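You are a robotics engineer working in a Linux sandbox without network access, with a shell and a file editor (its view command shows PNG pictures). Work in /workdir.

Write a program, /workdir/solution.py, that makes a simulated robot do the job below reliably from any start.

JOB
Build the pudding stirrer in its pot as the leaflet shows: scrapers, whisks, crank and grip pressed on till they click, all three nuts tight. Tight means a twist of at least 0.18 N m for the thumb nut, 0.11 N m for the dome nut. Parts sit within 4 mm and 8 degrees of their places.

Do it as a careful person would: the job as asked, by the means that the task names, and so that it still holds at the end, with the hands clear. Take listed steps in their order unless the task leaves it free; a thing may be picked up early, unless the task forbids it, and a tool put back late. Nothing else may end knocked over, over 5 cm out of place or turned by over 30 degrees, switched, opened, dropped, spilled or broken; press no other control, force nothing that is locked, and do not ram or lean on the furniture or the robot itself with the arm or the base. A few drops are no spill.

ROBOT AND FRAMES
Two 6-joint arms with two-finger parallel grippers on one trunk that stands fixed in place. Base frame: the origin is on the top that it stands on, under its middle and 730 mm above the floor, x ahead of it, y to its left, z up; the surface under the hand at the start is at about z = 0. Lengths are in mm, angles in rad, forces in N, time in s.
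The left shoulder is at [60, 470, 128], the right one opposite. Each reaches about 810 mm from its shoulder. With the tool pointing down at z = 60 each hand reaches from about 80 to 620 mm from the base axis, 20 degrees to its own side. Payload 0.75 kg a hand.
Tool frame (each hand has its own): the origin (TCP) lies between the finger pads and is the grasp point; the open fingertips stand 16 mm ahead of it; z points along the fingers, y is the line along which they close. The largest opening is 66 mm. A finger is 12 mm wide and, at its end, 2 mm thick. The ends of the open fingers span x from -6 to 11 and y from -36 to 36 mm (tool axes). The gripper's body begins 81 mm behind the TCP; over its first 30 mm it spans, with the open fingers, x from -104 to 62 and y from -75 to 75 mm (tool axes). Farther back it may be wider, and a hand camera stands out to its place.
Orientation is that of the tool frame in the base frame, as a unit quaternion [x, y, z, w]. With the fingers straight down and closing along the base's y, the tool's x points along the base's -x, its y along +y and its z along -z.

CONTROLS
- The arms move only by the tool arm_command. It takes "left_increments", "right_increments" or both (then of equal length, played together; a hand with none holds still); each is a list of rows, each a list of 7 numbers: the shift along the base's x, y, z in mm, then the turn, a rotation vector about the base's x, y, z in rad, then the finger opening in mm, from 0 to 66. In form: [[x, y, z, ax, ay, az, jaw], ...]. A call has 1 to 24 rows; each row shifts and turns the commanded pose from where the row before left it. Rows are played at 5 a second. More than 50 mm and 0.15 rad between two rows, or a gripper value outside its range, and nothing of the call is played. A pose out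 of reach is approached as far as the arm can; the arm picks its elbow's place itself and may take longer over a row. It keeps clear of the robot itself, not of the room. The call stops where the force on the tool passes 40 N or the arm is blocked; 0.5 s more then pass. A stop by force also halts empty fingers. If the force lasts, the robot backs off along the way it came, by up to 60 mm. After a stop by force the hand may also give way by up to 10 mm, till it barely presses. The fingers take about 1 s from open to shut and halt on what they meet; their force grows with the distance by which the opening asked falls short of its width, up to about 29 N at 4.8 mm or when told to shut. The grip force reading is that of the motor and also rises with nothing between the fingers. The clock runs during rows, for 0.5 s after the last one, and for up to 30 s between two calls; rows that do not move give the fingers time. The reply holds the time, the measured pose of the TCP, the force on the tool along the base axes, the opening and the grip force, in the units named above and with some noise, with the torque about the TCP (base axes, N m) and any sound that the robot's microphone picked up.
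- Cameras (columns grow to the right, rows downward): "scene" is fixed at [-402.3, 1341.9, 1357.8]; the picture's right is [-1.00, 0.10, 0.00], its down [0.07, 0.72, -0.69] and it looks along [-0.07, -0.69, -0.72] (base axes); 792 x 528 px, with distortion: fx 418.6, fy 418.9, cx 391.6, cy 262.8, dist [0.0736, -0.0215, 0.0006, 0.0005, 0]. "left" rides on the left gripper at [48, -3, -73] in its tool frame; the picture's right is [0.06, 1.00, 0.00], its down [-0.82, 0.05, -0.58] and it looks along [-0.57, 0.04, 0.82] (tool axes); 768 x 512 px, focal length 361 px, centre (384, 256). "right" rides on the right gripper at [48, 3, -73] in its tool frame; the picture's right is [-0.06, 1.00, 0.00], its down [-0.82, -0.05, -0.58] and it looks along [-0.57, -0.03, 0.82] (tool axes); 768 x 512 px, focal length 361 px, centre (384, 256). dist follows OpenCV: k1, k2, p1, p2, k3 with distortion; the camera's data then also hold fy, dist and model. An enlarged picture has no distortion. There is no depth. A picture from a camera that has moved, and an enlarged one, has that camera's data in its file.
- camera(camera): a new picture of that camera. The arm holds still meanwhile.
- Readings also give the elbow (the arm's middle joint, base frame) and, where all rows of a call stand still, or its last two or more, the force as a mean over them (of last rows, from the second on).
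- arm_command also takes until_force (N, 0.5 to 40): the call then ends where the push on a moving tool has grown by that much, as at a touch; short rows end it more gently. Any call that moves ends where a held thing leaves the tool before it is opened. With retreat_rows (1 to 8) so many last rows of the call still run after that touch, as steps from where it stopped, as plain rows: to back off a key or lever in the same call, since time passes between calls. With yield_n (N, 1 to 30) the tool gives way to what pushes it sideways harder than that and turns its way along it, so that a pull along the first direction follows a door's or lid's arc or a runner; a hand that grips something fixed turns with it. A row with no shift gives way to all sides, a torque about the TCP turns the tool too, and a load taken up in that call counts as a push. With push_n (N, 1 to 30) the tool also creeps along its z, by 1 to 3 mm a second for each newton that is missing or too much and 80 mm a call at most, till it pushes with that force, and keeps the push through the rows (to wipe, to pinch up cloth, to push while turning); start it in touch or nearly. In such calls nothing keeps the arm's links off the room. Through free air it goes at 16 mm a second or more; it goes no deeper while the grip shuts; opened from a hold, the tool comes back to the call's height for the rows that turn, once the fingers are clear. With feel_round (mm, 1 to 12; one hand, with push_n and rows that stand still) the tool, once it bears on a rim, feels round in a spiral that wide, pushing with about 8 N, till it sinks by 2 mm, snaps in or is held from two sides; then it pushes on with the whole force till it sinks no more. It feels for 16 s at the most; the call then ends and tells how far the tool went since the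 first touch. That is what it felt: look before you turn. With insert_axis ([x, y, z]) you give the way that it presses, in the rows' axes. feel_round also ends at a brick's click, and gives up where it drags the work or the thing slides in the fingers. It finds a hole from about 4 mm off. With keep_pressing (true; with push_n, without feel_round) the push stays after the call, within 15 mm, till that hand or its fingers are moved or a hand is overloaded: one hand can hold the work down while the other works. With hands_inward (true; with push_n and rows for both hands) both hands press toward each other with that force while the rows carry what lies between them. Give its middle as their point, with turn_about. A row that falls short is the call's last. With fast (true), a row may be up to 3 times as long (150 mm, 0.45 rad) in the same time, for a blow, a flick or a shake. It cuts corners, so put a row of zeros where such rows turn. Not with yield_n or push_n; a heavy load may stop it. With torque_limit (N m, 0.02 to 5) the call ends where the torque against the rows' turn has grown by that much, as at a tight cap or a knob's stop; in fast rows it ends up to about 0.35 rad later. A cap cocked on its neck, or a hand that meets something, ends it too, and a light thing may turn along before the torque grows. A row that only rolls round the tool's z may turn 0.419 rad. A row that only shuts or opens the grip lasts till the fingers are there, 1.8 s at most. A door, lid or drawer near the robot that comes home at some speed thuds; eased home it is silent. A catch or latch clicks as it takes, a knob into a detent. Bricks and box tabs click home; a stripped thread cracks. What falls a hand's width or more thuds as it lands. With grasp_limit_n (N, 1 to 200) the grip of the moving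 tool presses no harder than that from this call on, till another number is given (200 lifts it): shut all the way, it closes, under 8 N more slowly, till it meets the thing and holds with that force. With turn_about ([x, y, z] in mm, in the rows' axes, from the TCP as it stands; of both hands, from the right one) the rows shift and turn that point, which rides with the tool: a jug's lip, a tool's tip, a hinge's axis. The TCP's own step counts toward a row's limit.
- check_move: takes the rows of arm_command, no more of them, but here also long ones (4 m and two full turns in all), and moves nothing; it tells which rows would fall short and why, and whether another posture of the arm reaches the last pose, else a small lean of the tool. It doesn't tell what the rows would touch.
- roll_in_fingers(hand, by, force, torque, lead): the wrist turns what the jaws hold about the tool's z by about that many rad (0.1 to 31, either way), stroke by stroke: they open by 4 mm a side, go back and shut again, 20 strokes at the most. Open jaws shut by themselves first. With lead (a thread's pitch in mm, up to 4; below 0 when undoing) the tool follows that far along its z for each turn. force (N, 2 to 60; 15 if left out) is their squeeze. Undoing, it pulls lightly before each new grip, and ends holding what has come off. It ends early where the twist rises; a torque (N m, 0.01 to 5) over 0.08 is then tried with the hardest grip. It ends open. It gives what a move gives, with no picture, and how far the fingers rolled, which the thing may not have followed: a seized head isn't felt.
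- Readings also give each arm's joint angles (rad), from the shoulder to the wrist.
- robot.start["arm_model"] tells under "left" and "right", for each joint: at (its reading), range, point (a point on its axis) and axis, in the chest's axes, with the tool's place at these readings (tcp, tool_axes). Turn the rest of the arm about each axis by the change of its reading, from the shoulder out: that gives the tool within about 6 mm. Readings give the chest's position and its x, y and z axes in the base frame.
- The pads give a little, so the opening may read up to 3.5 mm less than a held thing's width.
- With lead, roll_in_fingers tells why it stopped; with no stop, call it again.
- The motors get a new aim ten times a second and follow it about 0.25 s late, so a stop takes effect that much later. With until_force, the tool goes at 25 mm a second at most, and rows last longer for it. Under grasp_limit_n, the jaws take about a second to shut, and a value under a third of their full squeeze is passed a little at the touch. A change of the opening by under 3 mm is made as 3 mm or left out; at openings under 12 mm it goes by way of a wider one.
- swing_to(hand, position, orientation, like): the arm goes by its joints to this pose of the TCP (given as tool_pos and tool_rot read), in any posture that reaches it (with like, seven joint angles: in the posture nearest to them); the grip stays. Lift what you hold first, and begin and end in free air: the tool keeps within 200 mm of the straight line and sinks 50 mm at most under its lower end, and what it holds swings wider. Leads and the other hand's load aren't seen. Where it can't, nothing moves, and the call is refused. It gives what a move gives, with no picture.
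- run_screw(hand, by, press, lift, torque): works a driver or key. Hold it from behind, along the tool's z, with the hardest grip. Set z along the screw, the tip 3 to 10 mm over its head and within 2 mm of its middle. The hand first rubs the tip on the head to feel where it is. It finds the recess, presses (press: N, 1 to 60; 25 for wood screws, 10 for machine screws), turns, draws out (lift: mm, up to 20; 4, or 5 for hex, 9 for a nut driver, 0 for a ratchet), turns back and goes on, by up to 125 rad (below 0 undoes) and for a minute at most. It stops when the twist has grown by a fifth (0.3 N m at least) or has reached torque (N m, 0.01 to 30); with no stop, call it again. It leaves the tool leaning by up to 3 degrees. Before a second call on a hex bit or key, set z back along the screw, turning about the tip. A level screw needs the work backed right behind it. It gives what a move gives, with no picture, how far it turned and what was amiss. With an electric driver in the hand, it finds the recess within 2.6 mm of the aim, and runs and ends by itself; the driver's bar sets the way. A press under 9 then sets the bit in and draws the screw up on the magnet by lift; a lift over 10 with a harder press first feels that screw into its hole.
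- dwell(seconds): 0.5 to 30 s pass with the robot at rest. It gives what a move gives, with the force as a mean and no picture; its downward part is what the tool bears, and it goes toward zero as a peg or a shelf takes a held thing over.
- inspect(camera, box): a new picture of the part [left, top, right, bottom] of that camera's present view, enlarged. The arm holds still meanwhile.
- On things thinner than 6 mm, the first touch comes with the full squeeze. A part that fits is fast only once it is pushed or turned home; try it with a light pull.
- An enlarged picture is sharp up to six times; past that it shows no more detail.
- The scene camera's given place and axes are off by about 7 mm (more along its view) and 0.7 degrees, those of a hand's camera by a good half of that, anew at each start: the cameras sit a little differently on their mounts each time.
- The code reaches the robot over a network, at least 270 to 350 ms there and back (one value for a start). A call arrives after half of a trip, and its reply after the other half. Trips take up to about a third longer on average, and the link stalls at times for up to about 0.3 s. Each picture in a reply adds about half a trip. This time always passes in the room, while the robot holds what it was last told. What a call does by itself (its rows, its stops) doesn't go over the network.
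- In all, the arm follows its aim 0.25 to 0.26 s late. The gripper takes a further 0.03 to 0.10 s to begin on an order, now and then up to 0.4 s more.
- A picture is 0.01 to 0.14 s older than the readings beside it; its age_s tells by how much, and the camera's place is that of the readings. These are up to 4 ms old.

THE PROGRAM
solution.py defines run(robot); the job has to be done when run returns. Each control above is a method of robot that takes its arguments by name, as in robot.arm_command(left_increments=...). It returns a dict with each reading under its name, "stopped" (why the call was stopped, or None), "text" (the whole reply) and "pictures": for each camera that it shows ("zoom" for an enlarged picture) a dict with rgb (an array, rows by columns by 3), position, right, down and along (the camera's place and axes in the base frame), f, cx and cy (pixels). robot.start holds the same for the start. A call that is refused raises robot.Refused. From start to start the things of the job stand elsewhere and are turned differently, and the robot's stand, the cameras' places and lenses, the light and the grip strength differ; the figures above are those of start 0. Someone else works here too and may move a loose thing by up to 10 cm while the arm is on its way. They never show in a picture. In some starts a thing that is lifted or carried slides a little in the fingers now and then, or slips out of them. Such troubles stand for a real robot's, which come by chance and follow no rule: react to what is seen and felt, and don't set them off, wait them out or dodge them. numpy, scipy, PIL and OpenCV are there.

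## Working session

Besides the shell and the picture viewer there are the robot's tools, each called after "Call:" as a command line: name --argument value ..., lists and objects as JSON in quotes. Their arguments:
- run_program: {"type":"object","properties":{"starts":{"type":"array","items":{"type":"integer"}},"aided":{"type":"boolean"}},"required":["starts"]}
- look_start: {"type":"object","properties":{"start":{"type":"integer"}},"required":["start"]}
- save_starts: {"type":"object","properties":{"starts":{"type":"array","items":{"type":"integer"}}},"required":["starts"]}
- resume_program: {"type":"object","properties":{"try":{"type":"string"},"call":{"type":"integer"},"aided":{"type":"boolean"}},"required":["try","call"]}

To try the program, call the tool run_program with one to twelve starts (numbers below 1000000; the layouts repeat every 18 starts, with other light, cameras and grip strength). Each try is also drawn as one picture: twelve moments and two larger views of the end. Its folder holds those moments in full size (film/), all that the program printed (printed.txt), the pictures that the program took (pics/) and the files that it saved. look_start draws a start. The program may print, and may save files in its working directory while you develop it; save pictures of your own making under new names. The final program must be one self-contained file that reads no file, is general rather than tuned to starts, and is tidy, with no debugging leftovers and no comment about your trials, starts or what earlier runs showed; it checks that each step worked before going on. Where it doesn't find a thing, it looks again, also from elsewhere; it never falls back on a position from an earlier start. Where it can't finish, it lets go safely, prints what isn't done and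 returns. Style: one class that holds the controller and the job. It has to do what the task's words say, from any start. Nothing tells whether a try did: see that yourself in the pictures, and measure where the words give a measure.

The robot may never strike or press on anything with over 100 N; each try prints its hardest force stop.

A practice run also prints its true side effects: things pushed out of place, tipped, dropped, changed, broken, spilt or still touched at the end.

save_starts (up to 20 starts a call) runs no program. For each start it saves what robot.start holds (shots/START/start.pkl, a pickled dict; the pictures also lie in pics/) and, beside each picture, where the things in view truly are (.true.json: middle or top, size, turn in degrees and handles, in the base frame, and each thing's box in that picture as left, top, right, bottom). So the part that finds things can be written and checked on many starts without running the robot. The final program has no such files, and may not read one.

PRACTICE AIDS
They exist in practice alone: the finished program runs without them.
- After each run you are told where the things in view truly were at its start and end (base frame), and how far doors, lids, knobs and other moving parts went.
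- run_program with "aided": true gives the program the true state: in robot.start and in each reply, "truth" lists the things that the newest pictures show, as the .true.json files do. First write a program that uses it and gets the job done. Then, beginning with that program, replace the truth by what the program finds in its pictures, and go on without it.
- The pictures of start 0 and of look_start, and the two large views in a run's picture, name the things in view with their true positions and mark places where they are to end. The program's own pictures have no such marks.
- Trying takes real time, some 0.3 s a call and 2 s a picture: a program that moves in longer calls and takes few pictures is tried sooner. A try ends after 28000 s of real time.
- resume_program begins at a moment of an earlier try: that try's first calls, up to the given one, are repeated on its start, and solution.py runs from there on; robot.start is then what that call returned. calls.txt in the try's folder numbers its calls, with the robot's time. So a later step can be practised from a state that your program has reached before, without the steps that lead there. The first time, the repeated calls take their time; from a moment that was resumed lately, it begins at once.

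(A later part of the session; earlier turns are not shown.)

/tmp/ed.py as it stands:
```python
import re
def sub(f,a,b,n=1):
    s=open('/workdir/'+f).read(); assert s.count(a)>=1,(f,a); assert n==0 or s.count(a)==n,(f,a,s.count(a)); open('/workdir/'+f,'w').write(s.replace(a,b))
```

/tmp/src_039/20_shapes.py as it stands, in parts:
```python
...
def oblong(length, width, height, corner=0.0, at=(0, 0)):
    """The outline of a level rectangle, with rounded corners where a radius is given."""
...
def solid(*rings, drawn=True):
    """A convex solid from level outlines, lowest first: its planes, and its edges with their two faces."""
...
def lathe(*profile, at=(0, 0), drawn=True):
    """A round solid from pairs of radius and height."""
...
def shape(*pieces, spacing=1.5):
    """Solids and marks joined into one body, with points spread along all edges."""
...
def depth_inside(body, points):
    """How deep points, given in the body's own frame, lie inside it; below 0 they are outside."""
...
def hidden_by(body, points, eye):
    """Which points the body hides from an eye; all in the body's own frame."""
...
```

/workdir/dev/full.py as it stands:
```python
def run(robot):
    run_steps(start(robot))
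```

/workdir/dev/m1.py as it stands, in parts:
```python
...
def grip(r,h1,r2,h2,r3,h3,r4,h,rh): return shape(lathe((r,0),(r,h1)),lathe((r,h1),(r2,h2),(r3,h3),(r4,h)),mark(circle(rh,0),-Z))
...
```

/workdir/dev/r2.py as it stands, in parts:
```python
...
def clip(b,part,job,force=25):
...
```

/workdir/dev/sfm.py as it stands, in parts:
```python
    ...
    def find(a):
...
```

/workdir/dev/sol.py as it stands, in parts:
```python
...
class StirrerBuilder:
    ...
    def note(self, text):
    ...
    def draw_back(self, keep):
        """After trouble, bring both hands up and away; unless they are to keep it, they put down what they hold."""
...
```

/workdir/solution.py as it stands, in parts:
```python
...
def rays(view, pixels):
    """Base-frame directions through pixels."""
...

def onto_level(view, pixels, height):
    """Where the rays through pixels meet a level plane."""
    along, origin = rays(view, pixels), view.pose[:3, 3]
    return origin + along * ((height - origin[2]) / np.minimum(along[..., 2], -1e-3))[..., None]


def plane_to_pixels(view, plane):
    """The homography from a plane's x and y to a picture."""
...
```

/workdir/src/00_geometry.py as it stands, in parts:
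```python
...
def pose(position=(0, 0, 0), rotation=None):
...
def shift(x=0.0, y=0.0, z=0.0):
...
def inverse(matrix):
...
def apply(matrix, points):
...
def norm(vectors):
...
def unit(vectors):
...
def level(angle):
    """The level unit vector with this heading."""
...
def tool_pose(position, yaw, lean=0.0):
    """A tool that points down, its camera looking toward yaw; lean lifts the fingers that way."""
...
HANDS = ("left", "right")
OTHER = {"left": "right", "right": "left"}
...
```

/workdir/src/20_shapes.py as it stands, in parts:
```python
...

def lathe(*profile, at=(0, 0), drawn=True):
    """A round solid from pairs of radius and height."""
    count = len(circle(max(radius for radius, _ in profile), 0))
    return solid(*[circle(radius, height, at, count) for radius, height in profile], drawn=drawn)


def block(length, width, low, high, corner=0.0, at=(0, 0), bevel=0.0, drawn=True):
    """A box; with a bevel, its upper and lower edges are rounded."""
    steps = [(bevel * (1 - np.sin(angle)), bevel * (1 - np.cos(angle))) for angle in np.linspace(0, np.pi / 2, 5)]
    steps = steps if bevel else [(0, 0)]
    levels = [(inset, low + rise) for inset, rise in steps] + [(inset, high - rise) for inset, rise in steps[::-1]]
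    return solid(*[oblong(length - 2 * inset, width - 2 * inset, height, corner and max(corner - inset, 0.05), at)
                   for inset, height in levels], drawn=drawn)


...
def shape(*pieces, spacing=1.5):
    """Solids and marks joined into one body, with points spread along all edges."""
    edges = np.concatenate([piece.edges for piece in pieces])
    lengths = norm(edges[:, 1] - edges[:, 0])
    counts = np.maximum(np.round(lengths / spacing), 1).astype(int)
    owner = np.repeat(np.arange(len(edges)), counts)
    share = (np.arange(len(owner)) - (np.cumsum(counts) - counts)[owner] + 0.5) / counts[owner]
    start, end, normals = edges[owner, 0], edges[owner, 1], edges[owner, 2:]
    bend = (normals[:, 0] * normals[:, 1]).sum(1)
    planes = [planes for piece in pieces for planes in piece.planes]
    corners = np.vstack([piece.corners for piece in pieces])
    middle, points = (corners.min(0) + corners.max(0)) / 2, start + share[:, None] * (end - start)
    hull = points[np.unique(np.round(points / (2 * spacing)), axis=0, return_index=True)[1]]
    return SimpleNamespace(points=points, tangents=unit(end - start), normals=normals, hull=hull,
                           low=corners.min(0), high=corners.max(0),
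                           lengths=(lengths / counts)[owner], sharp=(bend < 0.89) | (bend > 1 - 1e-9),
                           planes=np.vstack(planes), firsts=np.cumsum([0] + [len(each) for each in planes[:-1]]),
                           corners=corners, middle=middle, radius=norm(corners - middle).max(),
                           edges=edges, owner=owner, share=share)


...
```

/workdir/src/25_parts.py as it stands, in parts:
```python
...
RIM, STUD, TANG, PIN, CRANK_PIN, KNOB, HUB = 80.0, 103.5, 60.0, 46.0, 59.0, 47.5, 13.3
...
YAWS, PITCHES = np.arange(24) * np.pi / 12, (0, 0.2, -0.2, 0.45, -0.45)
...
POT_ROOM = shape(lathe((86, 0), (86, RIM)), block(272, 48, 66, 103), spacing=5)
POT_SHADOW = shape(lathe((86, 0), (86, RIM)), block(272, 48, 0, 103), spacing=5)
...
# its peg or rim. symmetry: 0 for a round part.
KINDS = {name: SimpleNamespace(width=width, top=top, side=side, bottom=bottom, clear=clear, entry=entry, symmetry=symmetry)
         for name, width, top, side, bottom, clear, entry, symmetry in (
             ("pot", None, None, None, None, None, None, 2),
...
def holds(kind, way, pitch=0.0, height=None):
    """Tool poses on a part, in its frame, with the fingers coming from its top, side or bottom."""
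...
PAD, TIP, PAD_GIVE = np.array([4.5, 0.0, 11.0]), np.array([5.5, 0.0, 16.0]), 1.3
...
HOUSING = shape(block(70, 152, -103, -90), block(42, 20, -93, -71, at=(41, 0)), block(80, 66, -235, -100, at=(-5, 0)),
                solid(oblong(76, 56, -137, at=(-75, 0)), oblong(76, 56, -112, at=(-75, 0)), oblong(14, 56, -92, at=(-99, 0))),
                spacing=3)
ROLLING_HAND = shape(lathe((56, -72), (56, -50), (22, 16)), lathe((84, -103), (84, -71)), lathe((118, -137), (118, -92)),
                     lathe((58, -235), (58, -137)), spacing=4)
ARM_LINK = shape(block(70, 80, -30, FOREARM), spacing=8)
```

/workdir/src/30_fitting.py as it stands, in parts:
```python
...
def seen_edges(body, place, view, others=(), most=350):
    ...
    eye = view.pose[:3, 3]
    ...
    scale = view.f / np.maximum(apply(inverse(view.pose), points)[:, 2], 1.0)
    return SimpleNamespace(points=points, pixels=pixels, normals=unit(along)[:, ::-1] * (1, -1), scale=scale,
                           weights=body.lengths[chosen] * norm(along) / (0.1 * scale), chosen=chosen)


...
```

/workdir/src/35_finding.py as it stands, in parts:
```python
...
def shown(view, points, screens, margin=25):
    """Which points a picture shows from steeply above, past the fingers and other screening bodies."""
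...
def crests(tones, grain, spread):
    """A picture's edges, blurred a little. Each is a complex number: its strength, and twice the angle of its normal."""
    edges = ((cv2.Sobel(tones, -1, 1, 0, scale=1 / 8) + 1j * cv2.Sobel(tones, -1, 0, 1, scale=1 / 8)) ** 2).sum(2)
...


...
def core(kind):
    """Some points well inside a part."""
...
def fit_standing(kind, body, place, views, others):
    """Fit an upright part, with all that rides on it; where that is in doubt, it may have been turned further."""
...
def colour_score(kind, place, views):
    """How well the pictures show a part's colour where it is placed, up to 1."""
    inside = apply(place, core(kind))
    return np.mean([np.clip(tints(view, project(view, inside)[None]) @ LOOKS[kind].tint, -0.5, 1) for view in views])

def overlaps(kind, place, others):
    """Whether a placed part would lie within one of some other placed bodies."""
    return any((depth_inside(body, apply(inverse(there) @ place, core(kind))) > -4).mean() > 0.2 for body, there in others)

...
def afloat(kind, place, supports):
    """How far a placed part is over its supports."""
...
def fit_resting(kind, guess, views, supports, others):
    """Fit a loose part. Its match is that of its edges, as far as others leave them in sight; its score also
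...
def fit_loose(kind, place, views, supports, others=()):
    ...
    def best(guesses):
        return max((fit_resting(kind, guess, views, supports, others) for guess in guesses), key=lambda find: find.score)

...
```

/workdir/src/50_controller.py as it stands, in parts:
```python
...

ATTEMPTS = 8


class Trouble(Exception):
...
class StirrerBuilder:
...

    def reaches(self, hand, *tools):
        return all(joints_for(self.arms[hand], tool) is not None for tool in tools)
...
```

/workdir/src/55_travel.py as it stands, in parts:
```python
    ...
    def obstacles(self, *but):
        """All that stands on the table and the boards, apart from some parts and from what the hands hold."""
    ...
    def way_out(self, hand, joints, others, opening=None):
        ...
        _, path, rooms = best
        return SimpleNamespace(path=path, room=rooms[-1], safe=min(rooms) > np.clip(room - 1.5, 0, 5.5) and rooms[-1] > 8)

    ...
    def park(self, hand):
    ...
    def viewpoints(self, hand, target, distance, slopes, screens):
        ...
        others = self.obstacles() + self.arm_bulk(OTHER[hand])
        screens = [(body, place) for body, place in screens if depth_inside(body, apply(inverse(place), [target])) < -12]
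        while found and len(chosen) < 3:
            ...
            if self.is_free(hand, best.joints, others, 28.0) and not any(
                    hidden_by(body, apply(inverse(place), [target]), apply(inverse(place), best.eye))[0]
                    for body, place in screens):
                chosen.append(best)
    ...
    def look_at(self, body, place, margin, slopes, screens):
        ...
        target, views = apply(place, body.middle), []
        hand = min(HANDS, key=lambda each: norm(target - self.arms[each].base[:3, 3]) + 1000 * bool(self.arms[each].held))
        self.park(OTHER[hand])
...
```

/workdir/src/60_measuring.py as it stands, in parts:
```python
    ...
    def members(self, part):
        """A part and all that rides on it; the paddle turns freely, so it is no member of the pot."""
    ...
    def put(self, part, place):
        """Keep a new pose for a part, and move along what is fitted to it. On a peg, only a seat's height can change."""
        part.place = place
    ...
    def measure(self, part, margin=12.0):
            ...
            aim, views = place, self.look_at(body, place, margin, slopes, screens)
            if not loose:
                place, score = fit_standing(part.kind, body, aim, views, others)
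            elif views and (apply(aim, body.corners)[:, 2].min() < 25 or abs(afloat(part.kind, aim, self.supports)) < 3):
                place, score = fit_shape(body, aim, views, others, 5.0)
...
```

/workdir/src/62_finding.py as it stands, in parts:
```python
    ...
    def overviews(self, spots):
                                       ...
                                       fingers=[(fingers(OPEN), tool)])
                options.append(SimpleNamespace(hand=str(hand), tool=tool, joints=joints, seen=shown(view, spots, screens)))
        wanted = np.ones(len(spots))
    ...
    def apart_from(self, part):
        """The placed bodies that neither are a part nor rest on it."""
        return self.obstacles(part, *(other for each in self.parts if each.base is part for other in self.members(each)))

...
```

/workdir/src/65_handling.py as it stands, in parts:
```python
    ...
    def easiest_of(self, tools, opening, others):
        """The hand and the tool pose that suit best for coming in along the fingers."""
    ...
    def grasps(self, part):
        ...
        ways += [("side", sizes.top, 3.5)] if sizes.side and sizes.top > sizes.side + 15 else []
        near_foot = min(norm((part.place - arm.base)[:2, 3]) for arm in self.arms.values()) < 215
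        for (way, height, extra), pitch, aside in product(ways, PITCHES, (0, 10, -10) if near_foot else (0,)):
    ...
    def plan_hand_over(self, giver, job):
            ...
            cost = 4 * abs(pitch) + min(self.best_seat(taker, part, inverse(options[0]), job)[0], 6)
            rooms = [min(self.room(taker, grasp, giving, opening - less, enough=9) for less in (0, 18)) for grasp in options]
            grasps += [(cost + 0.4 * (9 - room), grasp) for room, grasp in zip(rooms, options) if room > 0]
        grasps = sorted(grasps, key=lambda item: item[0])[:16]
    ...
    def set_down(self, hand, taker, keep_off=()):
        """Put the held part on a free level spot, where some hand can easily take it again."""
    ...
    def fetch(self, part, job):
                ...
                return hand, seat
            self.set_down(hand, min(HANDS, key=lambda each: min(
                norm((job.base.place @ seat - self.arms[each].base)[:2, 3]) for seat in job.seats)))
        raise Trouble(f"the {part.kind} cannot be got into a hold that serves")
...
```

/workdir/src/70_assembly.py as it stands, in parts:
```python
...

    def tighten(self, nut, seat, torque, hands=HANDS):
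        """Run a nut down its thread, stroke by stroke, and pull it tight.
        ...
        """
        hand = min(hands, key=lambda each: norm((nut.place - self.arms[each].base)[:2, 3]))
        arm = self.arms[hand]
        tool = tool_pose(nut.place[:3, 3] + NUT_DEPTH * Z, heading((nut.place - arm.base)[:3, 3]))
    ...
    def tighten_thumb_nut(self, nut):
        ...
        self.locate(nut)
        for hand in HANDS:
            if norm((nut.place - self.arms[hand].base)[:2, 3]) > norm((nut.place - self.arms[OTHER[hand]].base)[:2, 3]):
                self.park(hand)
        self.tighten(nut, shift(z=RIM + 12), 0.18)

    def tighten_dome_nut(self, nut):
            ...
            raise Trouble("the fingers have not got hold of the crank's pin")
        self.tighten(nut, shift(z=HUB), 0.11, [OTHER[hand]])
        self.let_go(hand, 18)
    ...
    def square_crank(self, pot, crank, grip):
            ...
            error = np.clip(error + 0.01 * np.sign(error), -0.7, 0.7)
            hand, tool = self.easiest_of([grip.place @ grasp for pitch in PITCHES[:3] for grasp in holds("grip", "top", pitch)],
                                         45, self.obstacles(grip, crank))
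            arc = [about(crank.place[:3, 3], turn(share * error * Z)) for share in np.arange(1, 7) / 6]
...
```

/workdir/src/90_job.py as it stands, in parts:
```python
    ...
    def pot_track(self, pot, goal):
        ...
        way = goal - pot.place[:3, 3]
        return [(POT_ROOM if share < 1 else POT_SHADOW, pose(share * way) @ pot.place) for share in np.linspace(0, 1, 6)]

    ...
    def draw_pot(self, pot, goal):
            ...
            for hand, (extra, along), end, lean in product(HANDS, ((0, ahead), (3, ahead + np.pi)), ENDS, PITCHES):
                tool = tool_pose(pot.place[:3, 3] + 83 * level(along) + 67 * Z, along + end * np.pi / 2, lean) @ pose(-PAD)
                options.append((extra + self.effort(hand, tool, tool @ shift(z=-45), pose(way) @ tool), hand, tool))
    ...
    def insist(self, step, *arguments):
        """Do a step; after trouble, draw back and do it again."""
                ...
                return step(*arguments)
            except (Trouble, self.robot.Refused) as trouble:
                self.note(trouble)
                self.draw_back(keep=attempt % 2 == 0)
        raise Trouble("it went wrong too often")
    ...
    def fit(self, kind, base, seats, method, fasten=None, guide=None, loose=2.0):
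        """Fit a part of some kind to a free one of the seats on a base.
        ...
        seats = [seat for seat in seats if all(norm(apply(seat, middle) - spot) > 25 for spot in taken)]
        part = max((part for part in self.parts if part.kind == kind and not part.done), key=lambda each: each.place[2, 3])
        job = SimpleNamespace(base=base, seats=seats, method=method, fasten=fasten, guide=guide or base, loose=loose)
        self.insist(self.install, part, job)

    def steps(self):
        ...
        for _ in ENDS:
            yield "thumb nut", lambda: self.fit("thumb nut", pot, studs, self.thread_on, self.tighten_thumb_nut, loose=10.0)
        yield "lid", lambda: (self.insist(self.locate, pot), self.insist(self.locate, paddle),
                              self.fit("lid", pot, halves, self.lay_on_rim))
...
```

```bash
cd /workdir && cp -r src /tmp/src_bak_1115 && cat > /tmp/e2.py <<'E'
import sys; sys.path.insert(0,'/tmp')
from ed import sub
sub('src/00_geometry.py','''def onto_level(view, pixels, height):
    """Where the rays through pixels meet a level plane."""
    along, origin = rays(view, pixels), view.pose[:3, 3]
    return origin + along * ((height - origin[2]) / np.minimum(along[..., 2], -1e-3))[..., None]


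''','')
sub('src/20_shapes.py','''    return SimpleNamespace(points=points, tangents=unit(end - start), normals=normals, hull=hull,
                           low=corners.min(0), high=corners.max(0),
                           lengths=(lengths / counts)[owner], sharp=(bend < 0.89) | (bend > 1 - 1e-9),
                           planes=np.vstack(planes), firsts=np.cumsum([0] + [len(each) for each in planes[:-1]]),
                           corners=corners, middle=middle, radius=norm(corners - middle).max(),
                           edges=edges, owner=owner, share=share)
''','''    return SimpleNamespace(edges=edges, points=points, tangents=unit(end - start), normals=normals, hull=hull,
                           lengths=(lengths / counts)[owner], sharp=(bend < 0.89) | (bend > 1 - 1e-9),
                           planes=np.vstack(planes), firsts=np.cumsum([0] + [len(each) for each in planes[:-1]]),
                           corners=corners, low=corners.min(0), high=corners.max(0), middle=middle,
                           radius=norm(corners - middle).max())
''')
sub('src/20_shapes.py','''def lathe(*profile, at=(0, 0), drawn=True):''','''def lathe(*profile, at=(0, 0)):''')
sub('src/20_shapes.py','''for radius, height in profile], drawn=drawn)''','''for radius, height in profile])''')
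sub('src/20_shapes.py','''bevel=0.0, drawn=True):''','''bevel=0.0):''')
sub('src/20_shapes.py','''for inset, height in levels], drawn=drawn)''','''for inset, height in levels])''')
sub('src/30_fitting.py','''    return SimpleNamespace(points=points, pixels=pixels, normals=unit(along)[:, ::-1] * (1, -1), scale=scale,
                           weights=body.lengths[chosen] * norm(along) / (0.1 * scale), chosen=chosen)''','''    return SimpleNamespace(points=points, pixels=pixels, normals=unit(along)[:, ::-1] * (1, -1),
                           weights=body.lengths[chosen] * norm(along) / (0.1 * scale))''')
sub('src/25_parts.py','''KINDS = {name: SimpleNamespace(width=width, top=top, side=side, bottom=bottom, clear=clear, entry=entry, symmetry=symmetry)
         for name, width, top, side, bottom, clear, entry, symmetry in (''','''KINDS = {name: SimpleNamespace(**dict(zip(("width", "top", "side", "bottom", "clear", "entry", "symmetry"), sizes)))
         for name, *sizes in (''')
sub('src/25_parts.py','''                solid(oblong(76, 56, -137, at=(-75, 0)), oblong(76, 56, -112, at=(-75, 0)), oblong(14, 56, -92, at=(-99, 0))),
                spacing=3)
ROLLING_HAND = shape(lathe((56, -72), (56, -50), (22, 16)), lathe((84, -103), (84, -71)), lathe((118, -137), (118, -92)),
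                     lathe((58, -235), (58, -137)), spacing=4)''','''                solid(oblong(76, 56, -137, at=(-75, 0)), oblong(76, 56, -112, at=(-75, 0)),
                      oblong(14, 56, -92, at=(-99, 0))), spacing=3)
ROLLING_HAND = shape(lathe((56, -72), (56, -50), (22, 16)), lathe((84, -103), (84, -71)),
                     lathe((118, -137), (118, -92)), lathe((58, -235), (58, -137)), spacing=4)''')
sub('src/35_finding.py','''"""A picture's edges, blurred a little. Each is a complex number: its strength, and twice the angle of its normal."""''','''"""A picture's edges, blurred a little, as complex numbers: their strength, and twice the angle of their normal."""''')
sub('src/35_finding.py','''    return any((depth_inside(body, apply(inverse(there) @ place, core(kind))) > -4).mean() > 0.2 for body, there in others)''','''    inside = apply(place, core(kind))
    return any((depth_inside(body, apply(inverse(there), inside)) > -4).mean() > 0.2 for body, there in others)''')
sub('src/35_finding.py','''        return max((fit_resting(kind, guess, views, supports, others) for guess in guesses), key=lambda find: find.score)''','''        finds = [fit_resting(kind, guess, views, supports, others) for guess in guesses]
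        return max(finds, key=lambda find: find.score)''')
sub('src/55_travel.py','''        return SimpleNamespace(path=path, room=rooms[-1], safe=min(rooms) > np.clip(room - 1.5, 0, 5.5) and rooms[-1] > 8)''','''        safe = min(rooms) > np.clip(room - 1.5, 0, 5.5) and rooms[-1] > 8
        return SimpleNamespace(path=path, room=rooms[-1], safe=safe)''')
sub('src/55_travel.py','''        screens = [(body, place) for body, place in screens if depth_inside(body, apply(inverse(place), [target])) < -12]''','''        screens = [(body, inverse(place)) for body, place in screens]
        screens = [(body, back) for body, back in screens if depth_inside(body, apply(back, [target])) < -12]''')
sub('src/55_travel.py','''                    hidden_by(body, apply(inverse(place), [target]), apply(inverse(place), best.eye))[0]
                    for body, place in screens):''','''                    hidden_by(body, apply(back, [target]), apply(back, best.eye))[0] for body, back in screens):''')
sub('src/55_travel.py','''        hand = min(HANDS, key=lambda each: norm(target - self.arms[each].base[:3, 3]) + 1000 * bool(self.arms[each].held))''','''        hand = min(HANDS, key=lambda each: (bool(self.arms[each].held), self.distance(each, target)))''')
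sub('src/50_controller.py','''    def reaches(self, hand, *tools):''','''    def distance(self, hand, point):
        """How far a point is from an arm's foot, seen from above."""
        return norm(point[:2] - self.arms[hand].base[:2, 3])

    def reaches(self, hand, *tools):''')
sub('src/60_measuring.py','''"""Keep a new pose for a part, and move along what is fitted to it. On a peg, only a seat's height can change."""''','''"""Keep a new pose for a part, and move along what is fitted to it. A seat on a peg only changes in height."""''')
sub('src/60_measuring.py','''            if not loose:
                place, score = fit_standing(part.kind, body, aim, views, others)
            elif views and (apply(aim, body.corners)[:, 2].min() < 25 or abs(afloat(part.kind, aim, self.supports)) < 3):''','''            resting = apply(aim, body.corners)[:, 2].min() < 25 or abs(afloat(part.kind, aim, self.supports)) < 3
            if not loose:
                place, score = fit_standing(part.kind, body, aim, views, others)
            elif views and resting:''')
sub('src/62_finding.py','''                options.append(SimpleNamespace(hand=str(hand), tool=tool, joints=joints, seen=shown(view, spots, screens)))''','''                seen = shown(view, spots, screens)
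                options.append(SimpleNamespace(hand=str(hand), tool=tool, joints=joints, seen=seen))''')
sub('src/62_finding.py','''        return self.obstacles(part, *(other for each in self.parts if each.base is part for other in self.members(each)))''','''        riders = [other for each in self.parts if each.base is part for other in self.members(each)]
        return self.obstacles(part, *riders)''')
sub('src/65_handling.py','''            rooms = [min(self.room(taker, grasp, giving, opening - less, enough=9) for less in (0, 18)) for grasp in options]
            grasps += [(cost + 0.4 * (9 - room), grasp) for room, grasp in zip(rooms, options) if room > 0]''','''            for grasp in options:
                room = min(self.room(taker, grasp, giving, opening - less, enough=9) for less in (0, 18))
                grasps += [(cost + 0.4 * (9 - room), grasp)] if room > 0 else []''')
sub('src/65_handling.py','''        near_foot = min(norm((part.place - arm.base)[:2, 3]) for arm in self.arms.values()) < 215''','''        near_foot = min(self.distance(hand, part.place[:3, 3]) for hand in HANDS) < 215''')
sub('src/65_handling.py','''            self.set_down(hand, min(HANDS, key=lambda each: min(
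                norm((job.base.place @ seat - self.arms[each].base)[:2, 3]) for seat in job.seats)))''','''            spots = [(job.base.place @ seat)[:3, 3] for seat in job.seats]
            self.set_down(hand, min(HANDS, key=lambda each: min(self.distance(each, spot) for spot in spots)))''')
sub('src/70_assembly.py','''            hand, tool = self.easiest_of([grip.place @ grasp for pitch in PITCHES[:3] for grasp in holds("grip", "top", pitch)],
                                         45, self.obstacles(grip, crank))''','''            tools = [grip.place @ grasp for pitch in PITCHES[:3] for grasp in holds("grip", "top", pitch)]
            hand, tool = self.easiest_of(tools, 45, self.obstacles(grip, crank))''')
sub('src/70_assembly.py','''    def tighten(self, nut, seat, torque, hands=HANDS):''','''    def tighten(self, hand, nut, seat, torque):''')
sub('src/70_assembly.py','''        hand = min(hands, key=lambda each: norm((nut.place - self.arms[each].base)[:2, 3]))
''','')
sub('src/70_assembly.py','''        for hand in HANDS:
            if norm((nut.place - self.arms[hand].base)[:2, 3]) > norm((nut.place - self.arms[OTHER[hand]].base)[:2, 3]):
                self.park(hand)
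        self.tighten(nut, shift(z=RIM + 12), 0.18)''','''        hand = min(HANDS, key=lambda each: self.distance(each, nut.place[:3, 3]))
        self.park(OTHER[hand])
        self.tighten(hand, nut, shift(z=RIM + 12), THUMB_NUT_TWIST)''')
sub('src/70_assembly.py','''self.tighten(nut, shift(z=HUB), 0.11, [OTHER[hand]])''','''self.tighten(OTHER[hand], nut, shift(z=HUB), DOME_NUT_TWIST)''')
sub('src/50_controller.py','''ATTEMPTS = 8
''','''ATTEMPTS = 8
THUMB_NUT_TWIST, DOME_NUT_TWIST = 0.18, 0.11
''')
sub('src/90_job.py','''        return [(POT_ROOM if share < 1 else POT_SHADOW, pose(share * way) @ pot.place) for share in np.linspace(0, 1, 6)]''','''        return [(POT_ROOM if k < 5 else POT_SHADOW, pose(k / 5 * way) @ pot.place) for k in range(6)]''')
sub('src/90_job.py','''                tool = tool_pose(pot.place[:3, 3] + 83 * level(along) + 67 * Z, along + end * np.pi / 2, lean) @ pose(-PAD)''','''                wall = pot.place[:3, 3] + 83 * level(along) + 67 * Z
                tool = tool_pose(wall, along + end * np.pi / 2, lean) @ pose(-PAD)''')
sub('src/90_job.py','''        part = max((part for part in self.parts if part.kind == kind and not part.done), key=lambda each: each.place[2, 3])''','''        spare = [part for part in self.parts if part.kind == kind and not part.done]''')
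sub('src/90_job.py','''        self.insist(self.install, part, job)''','''        self.insist(self.install, max(spare, key=lambda part: part.place[2, 3]), job)''')
sub('src/90_job.py','''            yield "thumb nut", lambda: self.fit("thumb nut", pot, studs, self.thread_on, self.tighten_thumb_nut, loose=10.0)''','''            yield "thumb nut", lambda: self.fit("thumb nut", pot, studs, self.thread_on, self.tighten_thumb_nut,
                                                loose=10.0)''')
E
python3 /tmp/e2.py; python3 build.py; python3 dev/lint.py; grep -n "drawn\|rays(" solution.py
```

```text
unused global onto_level
attrs never read ['bottom', 'owner', 'share', 'chosen', 'scale']
undefined []
long [(528, 123), (618, 126), (620, 121), (741, 121), (920, 123), (949, 121), (1337, 122), (1394, 121), (1409, 122), (1436, 121), (1456, 121), (1541, 123), (1603, 121), (1778, 125), (2165, 128), (2187, 121), (2241, 123), (2289, 123), (2310, 124)] 2338 lines
196:def rays(view, pixels):
204:    along, origin = rays(view, pixels), view.pose[:3, 3]
358:def solid(*rings, drawn=True):
368:    return SimpleNamespace(planes=[planes], edges=edges if drawn else edges[:0], corners=rings.reshape(-1, 3))
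371:def lathe(*profile, at=(0, 0), drawn=True):
374:    return solid(*[circle(radius, height, at, count) for radius, height in profile], drawn=drawn)
377:def block(length, width, low, high, corner=0.0, at=(0, 0), bevel=0.0, drawn=True):
383:                   for inset, height in levels], drawn=drawn)
475:        yield solid(stave, stave + 79.5 * Z, drawn=False)
585:    """A part's pose on the tool once the pads have turned it square to them and drawn it to their middle."""
1684:        """The cost of a grasp's cramped room, and the grasp drawn back till the fingertips are off the ground."""Traceback (most recent call last):
  File "/tmp/e2.py", line 3, in <module>
    sub('src/00_geometry.py','''def onto_level(view, pixels, height):
    ~~~^^^^^^^^^^^^^^^^^^^^^^^^^^^^^^^^^^^^^^^^^^^^^^^^^^^^^^^^^^^^^^
        """Where the rays through pixels meet a level plane."""
        ^^^^^^^^^^^^^^^^^^^^^^^^^^^^^^^^^^^^^^^^^^^^^^^^^^^^^^^
    ...<3 lines>...
    
    
    ''','')
    ^^^^^^^
  File "/tmp/ed.py", line 3, in sub
    s=open('/workdir/'+f).read(); assert s.count(a)>=1,(f,a); assert n==0 or s.count(a)==n,(f,a,s.count(a)); open('/workdir/'+f,'w').write(s.replace(a,b))
                                         ^^^^^^^^^^^^^
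AssertionError: ('src/00_geometry.py', 'def onto_level(view, pixels, height):\n    """Where the rays through pixels meet a level plane."""\n    along, origin = rays(view, pixels), view.pose[:3, 3]\n    return origin + along * ((height - origin[2]) / np.minimum(along[..., 2], -1e-3))[..., None]\n\n\n')
```

```bash
cd /workdir && tail -14 src/00_geometry.py | cat -A | cut -c1-80 | tail -14; head -8 src/10_calibration.py; grep -n "rays(\|onto_level" dev/*.py | grep -v sol.py | head
```

```text
    return both[1] if (both > JOINT_LOW).all() and (both < JOINT_HIGH).all() els
$
$
def easy(joints):$
    """Whether there is a posture, and it is neither at full stretch nor bent or
    return joints is not None and joints[2] > 0.6 and joints[4] < 2.05 and abs(j
$
$
def strain(joints):$
    """How awkward a posture is: it grows near full stretch and near the joints'
    near = np.minimum(joints - JOINT_LOW, JOINT_HIGH - joints)$
    return (np.maximum(1 - near / (0.5, 0.3, 0.55, 0.6, 0.15, 0.7), 0) ** 2).sum
$
$
# ---------------------------------------------------------------- pictures

def lens(view):
    return np.array([[view.f, 0, view.centre[0]], [0, view.f, view.centre[1]], [0, 0, 1]])


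def project(view, points):
    """Pixels of base-frame points."""
dev/m5.py:18:        out.append(f"{v.hand[0]}{v.index}:{d[0]:.1f},{d[1]:.1f}"); data.append((len({id(x[1]) for x in data}|{id(p)})-1,p,v.hand,v.joints,c0,rays(v,project(v,c1))@v.pose[:3,:3]))
```

```bash
cd /workdir && python3 - <<'E'
s=open('/tmp/e2.py').read()
s=s.replace("""sub('src/00_geometry.py','''def onto_level""","""sub('src/10_calibration.py','''def rays(view, pixels):
    \"\"\"Base-frame directions through pixels.\"\"\"
    flat = (np.asarray(pixels, float) - view.centre) / view.f
    return unit(np.concatenate([flat, np.ones_like(flat[..., :1])], -1) @ view.pose[:3, :3].T)


def onto_level""")
open('/tmp/e2.py','w').write(s)
E
python3 /tmp/e2.py; python3 build.py; python3 dev/lint.py; grep -n "drawn" solution.py | head -4; grep -n "\.bottom\|getattr(sizes" solution.py
```

```text
attrs never read []
undefined []
long [] 2337 lines
346:def solid(*rings, drawn=True):
356:    return SimpleNamespace(planes=[planes], edges=edges if drawn else edges[:0], corners=rings.reshape(-1, 3))
462:        yield solid(stave, stave + 79.5 * Z, drawn=False)
572:    """A part's pose on the tool once the pads have turned it square to them and drawn it to their middle."""
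553:    if getattr(sizes, way) is None:
555:    pad = (0, KNOB * (kind == "lid"), height or getattr(sizes, way))
```

```bash
cd /workdir && python3 - <<'E'
import sys; sys.path.insert(0,'/tmp')
from ed import sub
sub('src/90_job.py','''        except (Trouble, self.robot.Refused) as trouble:
            self.note(trouble)
        self.draw_back(keep=False)''','''        except Exception as trouble:
            self.note(trouble)
        self.draw_back(keep=False)''')
E
python3 build.py dev/full.py
```

```text
(no output)
```

Call:
run_program --starts '[1009,1014,1015,1016,1017,1018,1019,1020]' --aided true

```text
start 1009: the program ran to its end; ended at 3122 s after 1398 calls; force stops 0; side effects: none; picture: runs/051_start1009/film.png
truly, at the start (base frame, mm): stirring pot middle [365.0, 115.0, 52.0], turned -90.0 degrees; stirrer paddle middle [435.0, 390.0, 71.0], turned -45.0 degrees; half lid middle [414.0, -162.0, 22.0], turned 1.0 degrees; half lid middle [449.0, -313.0, 22.0], turned -82.0 degrees; wooden bridge middle [357.0, -78.0, 24.0], turned 1.0 degrees; shaft bush middle [279.0, -368.0, 11.0], turned -145.0 degrees; pot scraper middle [252.0, 476.0, 17.0], turned -36.0 degrees; whisk cage middle [330.0, 410.0, 41.0], turned -90.0 degrees; thumb nut middle [291.0, 342.0, 17.0], turned 35.0 degrees; pot scraper middle [283.0, 299.0, 17.0], turned 156.0 degrees; whisk cage middle [324.0, 563.0, 17.0], turned 31.0 degrees; thumb nut middle [160.0, 261.0, 7.0], turned -101.0 degrees; stirrer crank middle [289.0, -178.0, 27.0], turned -89.0 degrees; dome nut middle [169.0, -296.0, 10.0], turned 179.0 degrees; wooden grip middle [631.0, -236.0, 12.0], turned -21.0 degrees; bridge board middle [359.0, -178.0, 9.0], turned -89.0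 degrees
truly, at the end (base frame, mm): stirring pot middle [170.0, 45.0, 52.0], turned -90.0 degrees; stirrer paddle middle [170.0, 44.0, 66.0], turned -90.0 degrees; half lid middle [222.0, 45.0, 86.0], turned -90.0 degrees; half lid middle [116.0, 46.0, 86.0], turned 90.0 degrees; wooden bridge middle [169.0, 44.0, 86.0], turned 90.0 degrees; shaft bush middle [170.0, 44.0, 92.0], turned 122.0 degrees; pot scraper middle [171.0, 104.0, 38.0], turned 90.0 degrees; thumb nut middle [170.0, 149.0, 99.0], turned -29.0 degrees; pot scraper middle [170.0, -16.0, 38.0], turned -90.0 degrees; thumb nut middle [170.0, -59.0, 99.0], turned 178.0 degrees; stirrer crank middle [170.0, 16.0, 119.0], turned -90.0 degrees; dome nut middle [170.0, 44.0, 127.0], turned -67.0 degrees; wooden grip middle [170.0, -15.0, 132.0], turned 75.0 degrees; paddle board middle [365.0, 410.0, 5.0], turned -90.0 degrees; bridge board middle [359.0, -178.0, 9.0], turned -89.0 degrees

start 1014: the program ran to its end; ended at 2942 s after 1391 calls; force stops 0; side effects: none; picture: runs/051_start1014/film.png
truly, at the start (base frame, mm): stirring pot middle [389.0, -82.0, 52.0], turned -90.0 degrees; stirrer paddle middle [435.0, 190.0, 71.0], turned -45.0 degrees; half lid middle [411.0, -369.0, 22.0], turned 2.0 degrees; half lid middle [441.0, -508.0, 22.0], turned -147.0 degrees; wooden bridge middle [352.0, -287.0, 24.0], turned 2.0 degrees; shaft bush middle [320.0, -582.0, 11.0], turned 157.0 degrees; pot scraper middle [318.0, 350.0, 13.0], turned 90.0 degrees; whisk cage middle [330.0, 210.0, 41.0], turned -90.0 degrees; thumb nut middle [330.0, 130.0, 17.0], turned -90.0 degrees; pot scraper middle [230.0, 125.0, 17.0], turned -44.0 degrees; whisk cage middle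 [259.0, 285.0, 27.0], turned -24.0 degrees; thumb nut middle [259.0, 339.0, 17.0], turned 56.0 degrees; stirrer crank middle [286.0, -387.0, 27.0], turned -88.0 degrees; dome nut middle [187.0, -309.0, 15.0], turned 140.0 degrees; wooden grip middle [275.0, -548.0, 12.0], turned -60.0 degrees; bridge board middle [356.0, -386.0, 9.0], turned -88.0 degrees
truly, at the end (base frame, mm): stirring pot middle [218.0, -10.0, 52.0], turned -86.0 degrees; stirrer paddle middle [218.0, -10.0, 66.0], turned -89.0 degrees; half lid middle [165.0, -15.0, 86.0], turned 94.0 degrees; half lid middle [270.0, -7.0, 86.0], turned -86.0 degrees; wooden bridge middle [217.0, -11.0, 86.0], turned 94.0 degrees; shaft bush middle [218.0, -10.0, 92.0], turned -93.0 degrees; pot scraper middle [220.0, -70.0, 38.0], turned 91.0 degrees; thumb nut middle [225.0, -114.0, 99.0], turned -18.0 degrees; pot scraper middle [217.0, 50.0, 38.0], turned 90.0 degrees; thumb nut middle [211.0, 93.0, 99.0], turned 4.0 degrees; stirrer crank middle [219.0, -38.0, 119.0], turned -88.0 degrees; dome nut middle [218.0, -10.0, 127.0], turned 82.0 degrees; wooden grip middle [220.0, -69.0, 132.0], turned -113.0 degrees; bridge board middle [356.0, -386.0, 9.0], turned -88.0 degrees; paddle board middle [365.0, 210.0, 5.0], turned -90.0 degrees

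start 1015: the program ran to its end; ended at 3363 s after 1510 calls; force stops 0; side effects: none; picture: runs/051_start1015/film.png
truly, at the start (base frame, mm): stirring pot middle [381.0, 106.0, 52.0], turned -88.0 degrees; stirrer paddle middle [435.0, 390.0, 71.0], turned -45.0 degrees; half lid middle [420.0, -174.0, 22.0], turned 0.0 degrees; half lid middle [420.0, -272.0, 22.0], turned 0.0 degrees; wooden bridge middle [365.0, -90.0, 24.0], turned 0.0 degrees; shaft bush middle [224.0, -322.0, 21.0], turned 170.0 degrees; pot scraper middle [167.0, 322.0, 7.0], turned -6.0 degrees; whisk cage middle [330.0, 410.0, 41.0], turned -90.0 degrees; thumb nut middle [330.0, 330.0, 17.0], turned -90.0 degrees; pot scraper middle [177.0, 253.0, 7.0], turned 102.0 degrees; whisk cage middle [261.0, 532.0, 27.0], turned -163.0 degrees; thumb nut middle [206.0, 565.0, 7.0], turned 172.0 degrees; stirrer crank middle [295.0, -188.0, 27.0], turned -90.0 degrees; dome nut middle [377.0, -371.0, 10.0], turned 58.0 degrees; wooden grip middle [161.0, -113.0, 12.0], turned -122.0 degrees; bridge board middle [365.0, -190.0, 9.0], turned -90.0 degrees
truly, at the end (base frame, mm): stirring pot middle [172.0, 37.0, 52.0], turned -89.0 degrees; stirrer paddle middle [173.0, 38.0, 66.0], turned -90.0 degrees; half lid middle [119.0, 37.0, 86.0], turned 90.0 degrees; half lid middle [225.0, 38.0, 86.0], turned -89.0 degrees; wooden bridge middle [171.0, 38.0, 86.0], turned 91.0 degrees; shaft bush middle [172.0, 38.0, 92.0], turned 62.0 degrees; whisk cage middle [219.0, 38.0, 41.0], turned 1.0 degrees; thumb nut middle [171.0, 141.0, 99.0], turned -55.0 degrees; pot scraper middle [173.0, 98.0, 38.0], turned -91.0 degrees; thumb nut middle [173.0, -67.0, 99.0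], turned 117.0 degrees; stirrer crank middle [172.0, 10.0, 119.0], turned -90.0 degrees; dome nut middle [173.0, 38.0, 127.0], turned 100.0 degrees; wooden grip middle [172.0, -21.0, 132.0], turned 81.0 degrees; paddle board middle [365.0, 410.0, 5.0], turned -90.0 degrees; bridge board middle [365.0, -190.0, 9.0], turned -90.0 degrees

start 1016: the program ran to its end; ended at 2762 s after 1323 calls; force stops 0; side effects: none; picture: runs/051_start1016/film.png
truly, at the start (base frame, mm): stirring pot middle [395.0, -81.0, 52.0], turned -85.0 degrees; stirrer paddle middle [435.0, 190.0, 71.0], turned -45.0 degrees; half lid middle [420.0, -374.0, 22.0], turned 0.0 degrees; half lid middle [515.0, -477.0, 22.0], turned 16.0 degrees; wooden bridge middle [365.0, -290.0, 24.0], turned 0.0 degrees; pot scraper middle [324.0, 369.0, 7.0], turned 109.0 degrees; whisk cage middle [281.0, 269.0, 27.0], turned -60.0 degrees; thumb nut middle [330.0, 130.0, 17.0], turned -90.0 degrees; pot scraper middle [271.0, 158.0, 17.0], turned -24.0 degrees; whisk cage middle [173.0, 327.0, 17.0], turned -150.0 degrees; thumb nut middle [194.0, 97.0, 7.0], turned -167.0 degrees; stirrer crank middle [295.0, -388.0, 27.0], turned -90.0 degrees; dome nut middle [183.0, -503.0, 10.0], turned 148.0 degrees; wooden grip middle [240.0, -501.0, 22.0], turned -112.0 degrees; paddle board middle [365.0, 210.0, 5.0], turned -90.0 degrees; bridge board middle [365.0, -390.0, 9.0], turned -90.0 degrees
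truly, at the end (base frame, mm): stirring pot middle [188.0, -9.0, 52.0], turned -85.0 degrees; stirrer paddle middle [189.0, -10.0, 66.0], turned -87.0 degrees; half lid middle [241.0, -5.0, 86.0], turned -85.0 degrees; half lid middle [135.0, -14.0, 86.0], turned 95.0 degrees; wooden bridge middle [187.0, -10.0, 86.0], turned 95.0 degrees; shaft bush middle [188.0, -9.0, 92.0], turned 80.0 degrees; pot scraper middle [186.0, 50.0, 38.0], turned 92.0 degrees; whisk cage middle [235.0, -7.0, 41.0], turned 83.0 degrees; thumb nut middle [178.0, 95.0, 99.0], turned -142.0 degrees; thumb nut middle [197.0, -112.0, 99.0], turned -81.0 degrees; stirrer crank middle [190.0, -38.0, 119.0], turned -87.0 degrees; dome nut middle [189.0, -10.0, 127.0], turned 141.0 degrees; wooden grip middle [192.0, -69.0, 132.0], turned -28.0 degrees; bridge board middle [365.0, -390.0, 9.0], turned -90.0 degrees; paddle board middle [365.0, 210.0, 5.0], turned -90.0 degrees

start 1017: the program ran to its end; ended at 2715 s after 1282 calls; force stops 0; side effects: none; picture: runs/051_start1017/film.png
truly, at the start (base frame, mm): stirring pot middle [404.0, 8.0, 52.0], turned -90.0 degrees; stirrer paddle middle [435.0, 290.0, 71.0], turned -45.0 degrees; half lid middle [420.0, -274.0, 22.0], turned 0.0 degrees; half lid middle [507.0, -418.0, 22.0], turned -150.0 degrees; wooden bridge middle [365.0, -190.0, 24.0], turned 0.0 degrees; shaft bush middle [167.0, -397.0, 11.0], turned 96.0 degrees; pot scraper middle [232.0, 476.0, 7.0], turned 12.0 degrees; whisk cage middle [330.0, 310.0, 41.0], turned -90.0 degrees; thumb nut middle [330.0, 230.0, 17.0], turned -90.0 degrees; pot scraper middle [248.0, 273.0, 17.0], turned 80.0 degrees; whisk cage middle [190.0, 422.0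, 17.0], turned 142.0 degrees; thumb nut middle [192.0, 246.0, 7.0], turned 66.0 degrees; stirrer crank middle [295.0, -288.0, 27.0], turned -90.0 degrees; dome nut middle [244.0, -416.0, 20.0], turned 102.0 degrees; wooden grip middle [249.0, -245.0, 23.0], turned -27.0 degrees; bridge board middle [365.0, -290.0, 9.0], turned -90.0 degrees
truly, at the end (base frame, mm): stirring pot middle [214.0, -12.0, 52.0], turned -85.0 degrees; stirrer paddle middle [215.0, -12.0, 66.0], turned -86.0 degrees; half lid middle [162.0, -17.0, 86.0], turned 96.0 degrees; half lid middle [266.0, -8.0, 86.0], turned -85.0 degrees; wooden bridge middle [213.0, -13.0, 86.0], turned 95.0 degrees; shaft bush middle [214.0, -13.0, 92.0], turned -3.0 degrees; pot scraper middle [219.0, -72.0, 38.0], turned 94.0 degrees; thumb nut middle [223.0, -116.0, 99.0], turned 128.0 degrees; stirrer crank middle [217.0, -40.0, 119.0], turned -86.0 degrees; dome nut middle [215.0, -12.0, 127.0], turned 146.0 degrees; wooden grip middle [219.0, -71.0, 132.0], turned -75.0 degrees; bridge board middle [365.0, -290.0, 9.0], turned -90.0 degrees; paddle board middle [365.0, 310.0, 5.0], turned -90.0 degrees

start 1018: the program ran to its end; ended at 5717 s after 2572 calls; force stops 0; side effects: none; picture: runs/051_start1018/film.png
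truly, at the start (base frame, mm): stirring pot middle [365.0, -35.0, 52.0], turned -90.0 degrees; stirrer paddle middle [435.0, 240.0, 71.0], turned -45.0 degrees; half lid middle [420.0, -324.0, 22.0], turned 0.0 degrees; half lid middle [420.0, -422.0, 22.0], turned 0.0 degrees; wooden bridge middle [365.0, -240.0, 24.0], turned 0.0 degrees; shaft bush middle [216.0, -454.0, 21.0], turned 47.0 degrees; pot scraper middle [168.0, 180.0, 7.0], turned -149.0 degrees; whisk cage middle [281.0, 281.0, 27.0], turned -144.0 degrees; thumb nut middle [330.0, 180.0, 17.0], turned -90.0 degrees; pot scraper middle [256.0, 409.0, 13.0], turned 16.0 degrees; whisk cage middle [200.0, 408.0, 17.0], turned 179.0 degrees; thumb nut middle [276.0, 215.0, 17.0], turned 69.0 degrees; stirrer crank middle [295.0, -338.0, 27.0], turned -90.0 degrees; dome nut middle [173.0, -262.0, 10.0], turned -117.0 degrees; wooden grip middle [346.0, -528.0, 12.0], turned 168.0 degrees; bridge board middle [365.0, -340.0, 9.0], turned -90.0 degrees
truly, at the end (base frame, mm): stirring pot middle [209.0, -47.0, 52.0], turned -91.0 degrees; stirrer paddle middle [209.0, -47.0, 66.0], turned -92.0 degrees; half lid middle [261.0, -49.0, 86.0], turned -91.0 degrees; half lid middle [156.0, -48.0, 86.0], turned 91.0 degrees; wooden bridge middle [210.0, -47.0, 86.0], turned 89.0 degrees; shaft bush middle [209.0, -47.0, 92.0], turned 113.0 degrees; thumb nut middle [208.0, -151.0, 99.0], turned 13.0 degrees; stirrer crank middle [359.0, -217.0, 18.0], turned -120.0 degrees; dome nut middle [173.0, -262.0, 10.0], turned -117.0 degrees; wooden grip middle [346.0, -528.0, 12.0], turned 168.0 degrees; bridge board middle [365.0, -340.0, 9.0], turned -90.0 degrees; paddle board middle [365.0, 260.0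, 5.0], turned -90.0 degrees

start 1019: the program ran to its end; ended at 2952 s after 1372 calls; force stops 0; side effects: none; picture: runs/051_start1019/film.png
truly, at the start (base frame, mm): stirring pot middle [365.0, -85.0, 52.0], turned -90.0 degrees; stirrer paddle middle [435.0, 190.0, 71.0], turned -45.0 degrees; half lid middle [409.0, -374.0, 22.0], turned 1.0 degrees; half lid middle [364.0, -560.0, 20.0], turned 62.0 degrees; wooden bridge middle [353.0, -291.0, 24.0], turned 1.0 degrees; shaft bush middle [218.0, -562.0, 15.0], turned 17.0 degrees; pot scraper middle [183.0, 329.0, 12.0], turned -99.0 degrees; whisk cage middle [330.0, 210.0, 41.0], turned -90.0 degrees; thumb nut middle [330.0, 130.0, 17.0], turned -90.0 degrees; pot scraper middle [334.0, 359.0, 13.0], turned -33.0 degrees; whisk cage middle [265.0, 140.0, 27.0], turned 44.0 degrees; thumb nut middle [187.0, 46.0, 7.0], turned -89.0 degrees; stirrer crank middle [284.0, -389.0, 27.0], turned -89.0 degrees; dome nut middle [185.0, -317.0, 10.0], turned -153.0 degrees; wooden grip middle [217.0, -483.0, 22.0], turned 7.0 degrees; paddle board middle [365.0, 210.0, 5.0], turned -90.0 degrees
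truly, at the end (base frame, mm): stirring pot middle [188.0, -4.0, 52.0], turned -89.0 degrees; stirrer paddle middle [189.0, -5.0, 66.0], turned -89.0 degrees; half lid middle [135.0, -6.0, 86.0], turned 91.0 degrees; half lid middle [240.0, -3.0, 86.0], turned -88.0 degrees; wooden bridge middle [187.0, -5.0, 86.0], turned 91.0 degrees; shaft bush middle [188.0, -5.0, 92.0], turned -175.0 degrees; thumb nut middle [185.0, 100.0, 99.0], turned -147.0 degrees; whisk cage middle [235.0, -5.0, 41.0], turned 47.0 degrees; thumb nut middle [190.0, -108.0, 99.0], turned -97.0 degrees; stirrer crank middle [189.0, -33.0, 119.0], turned -90.0 degrees; dome nut middle [189.0, -5.0, 127.0], turned -83.0 degrees; wooden grip middle [189.0, -64.0, 132.0], turned -51.0 degrees; bridge board middle [354.0, -390.0, 9.0], turned -90.0 degrees; paddle board middle [365.0, 211.0, 5.0], turned -90.0 degrees

start 1020: the program ran to its end; ended at 2739 s after 1323 calls; force stops 0; side effects: none; picture: runs/051_start1020/film.png
truly, at the start (base frame, mm): stirring pot middle [376.0, 5.0, 52.0], turned -91.0 degrees; stirrer paddle middle [426.0, 291.0, 71.0], turned -45.0 degrees; half lid middle [420.0, -274.0, 22.0], turned 0.0 degrees; half lid middle [499.0, -424.0, 22.0], turned 89.0 degrees; wooden bridge middle [365.0, -190.0, 24.0], turned 0.0 degrees; shaft bush middle [188.0, -203.0, 11.0], turned -34.0 degrees; pot scraper middle [485.0, 126.0, 7.0], turned 103.0 degrees; whisk cage middle [321.0, 310.0, 41.0], turned -90.0 degrees; thumb nut middle [321.0, 230.0, 17.0], turned -90.0 degrees; pot scraper middle [148.0, 160.0, 7.0], turned 118.0 degrees; whisk cage middle [292.0, 540.0, 17.0], turned -84.0 degrees; thumb nut middle [192.0, 197.0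, 13.0], turned -116.0 degrees; stirrer crank middle [295.0, -288.0, 27.0], turned -90.0 degrees; dome nut middle [404.0, -474.0, 10.0], turned -133.0 degrees; wooden grip middle [235.0, -420.0, 23.0], turned -1.0 degrees; bridge board middle [365.0, -290.0, 9.0], turned -90.0 degrees
truly, at the end (base frame, mm): stirring pot middle [222.0, -16.0, 52.0], turned -95.0 degrees; stirrer paddle middle [223.0, -17.0, 66.0], turned -96.0 degrees; half lid middle [168.0, -11.0, 86.0], turned 84.0 degrees; half lid middle [274.0, -21.0, 86.0], turned -95.0 degrees; wooden bridge middle [221.0, -17.0, 86.0], turned 85.0 degrees; shaft bush middle [222.0, -16.0, 92.0], turned -38.0 degrees; pot scraper middle [229.0, 43.0, 38.0], turned -96.0 degrees; whisk cage middle [177.0, -12.0, 41.0], turned -60.0 degrees; thumb nut middle [231.0, 88.0, 99.0], turned -97.0 degrees; pot scraper middle [216.0, -76.0, 38.0], turned -96.0 degrees; thumb nut middle [213.0, -120.0, 99.0], turned -141.0 degrees; stirrer crank middle [220.0, -45.0, 119.0], turned -96.0 degrees; dome nut middle [223.0, -17.0, 127.0], turned -65.0 degrees; wooden grip middle [217.0, -76.0, 132.0], turned -128.0 degrees; paddle board middle [356.0, 310.0, 5.0], turned -90.0 degrees; bridge board middle [365.0, -290.0, 9.0], turned -90.0 degrees
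```

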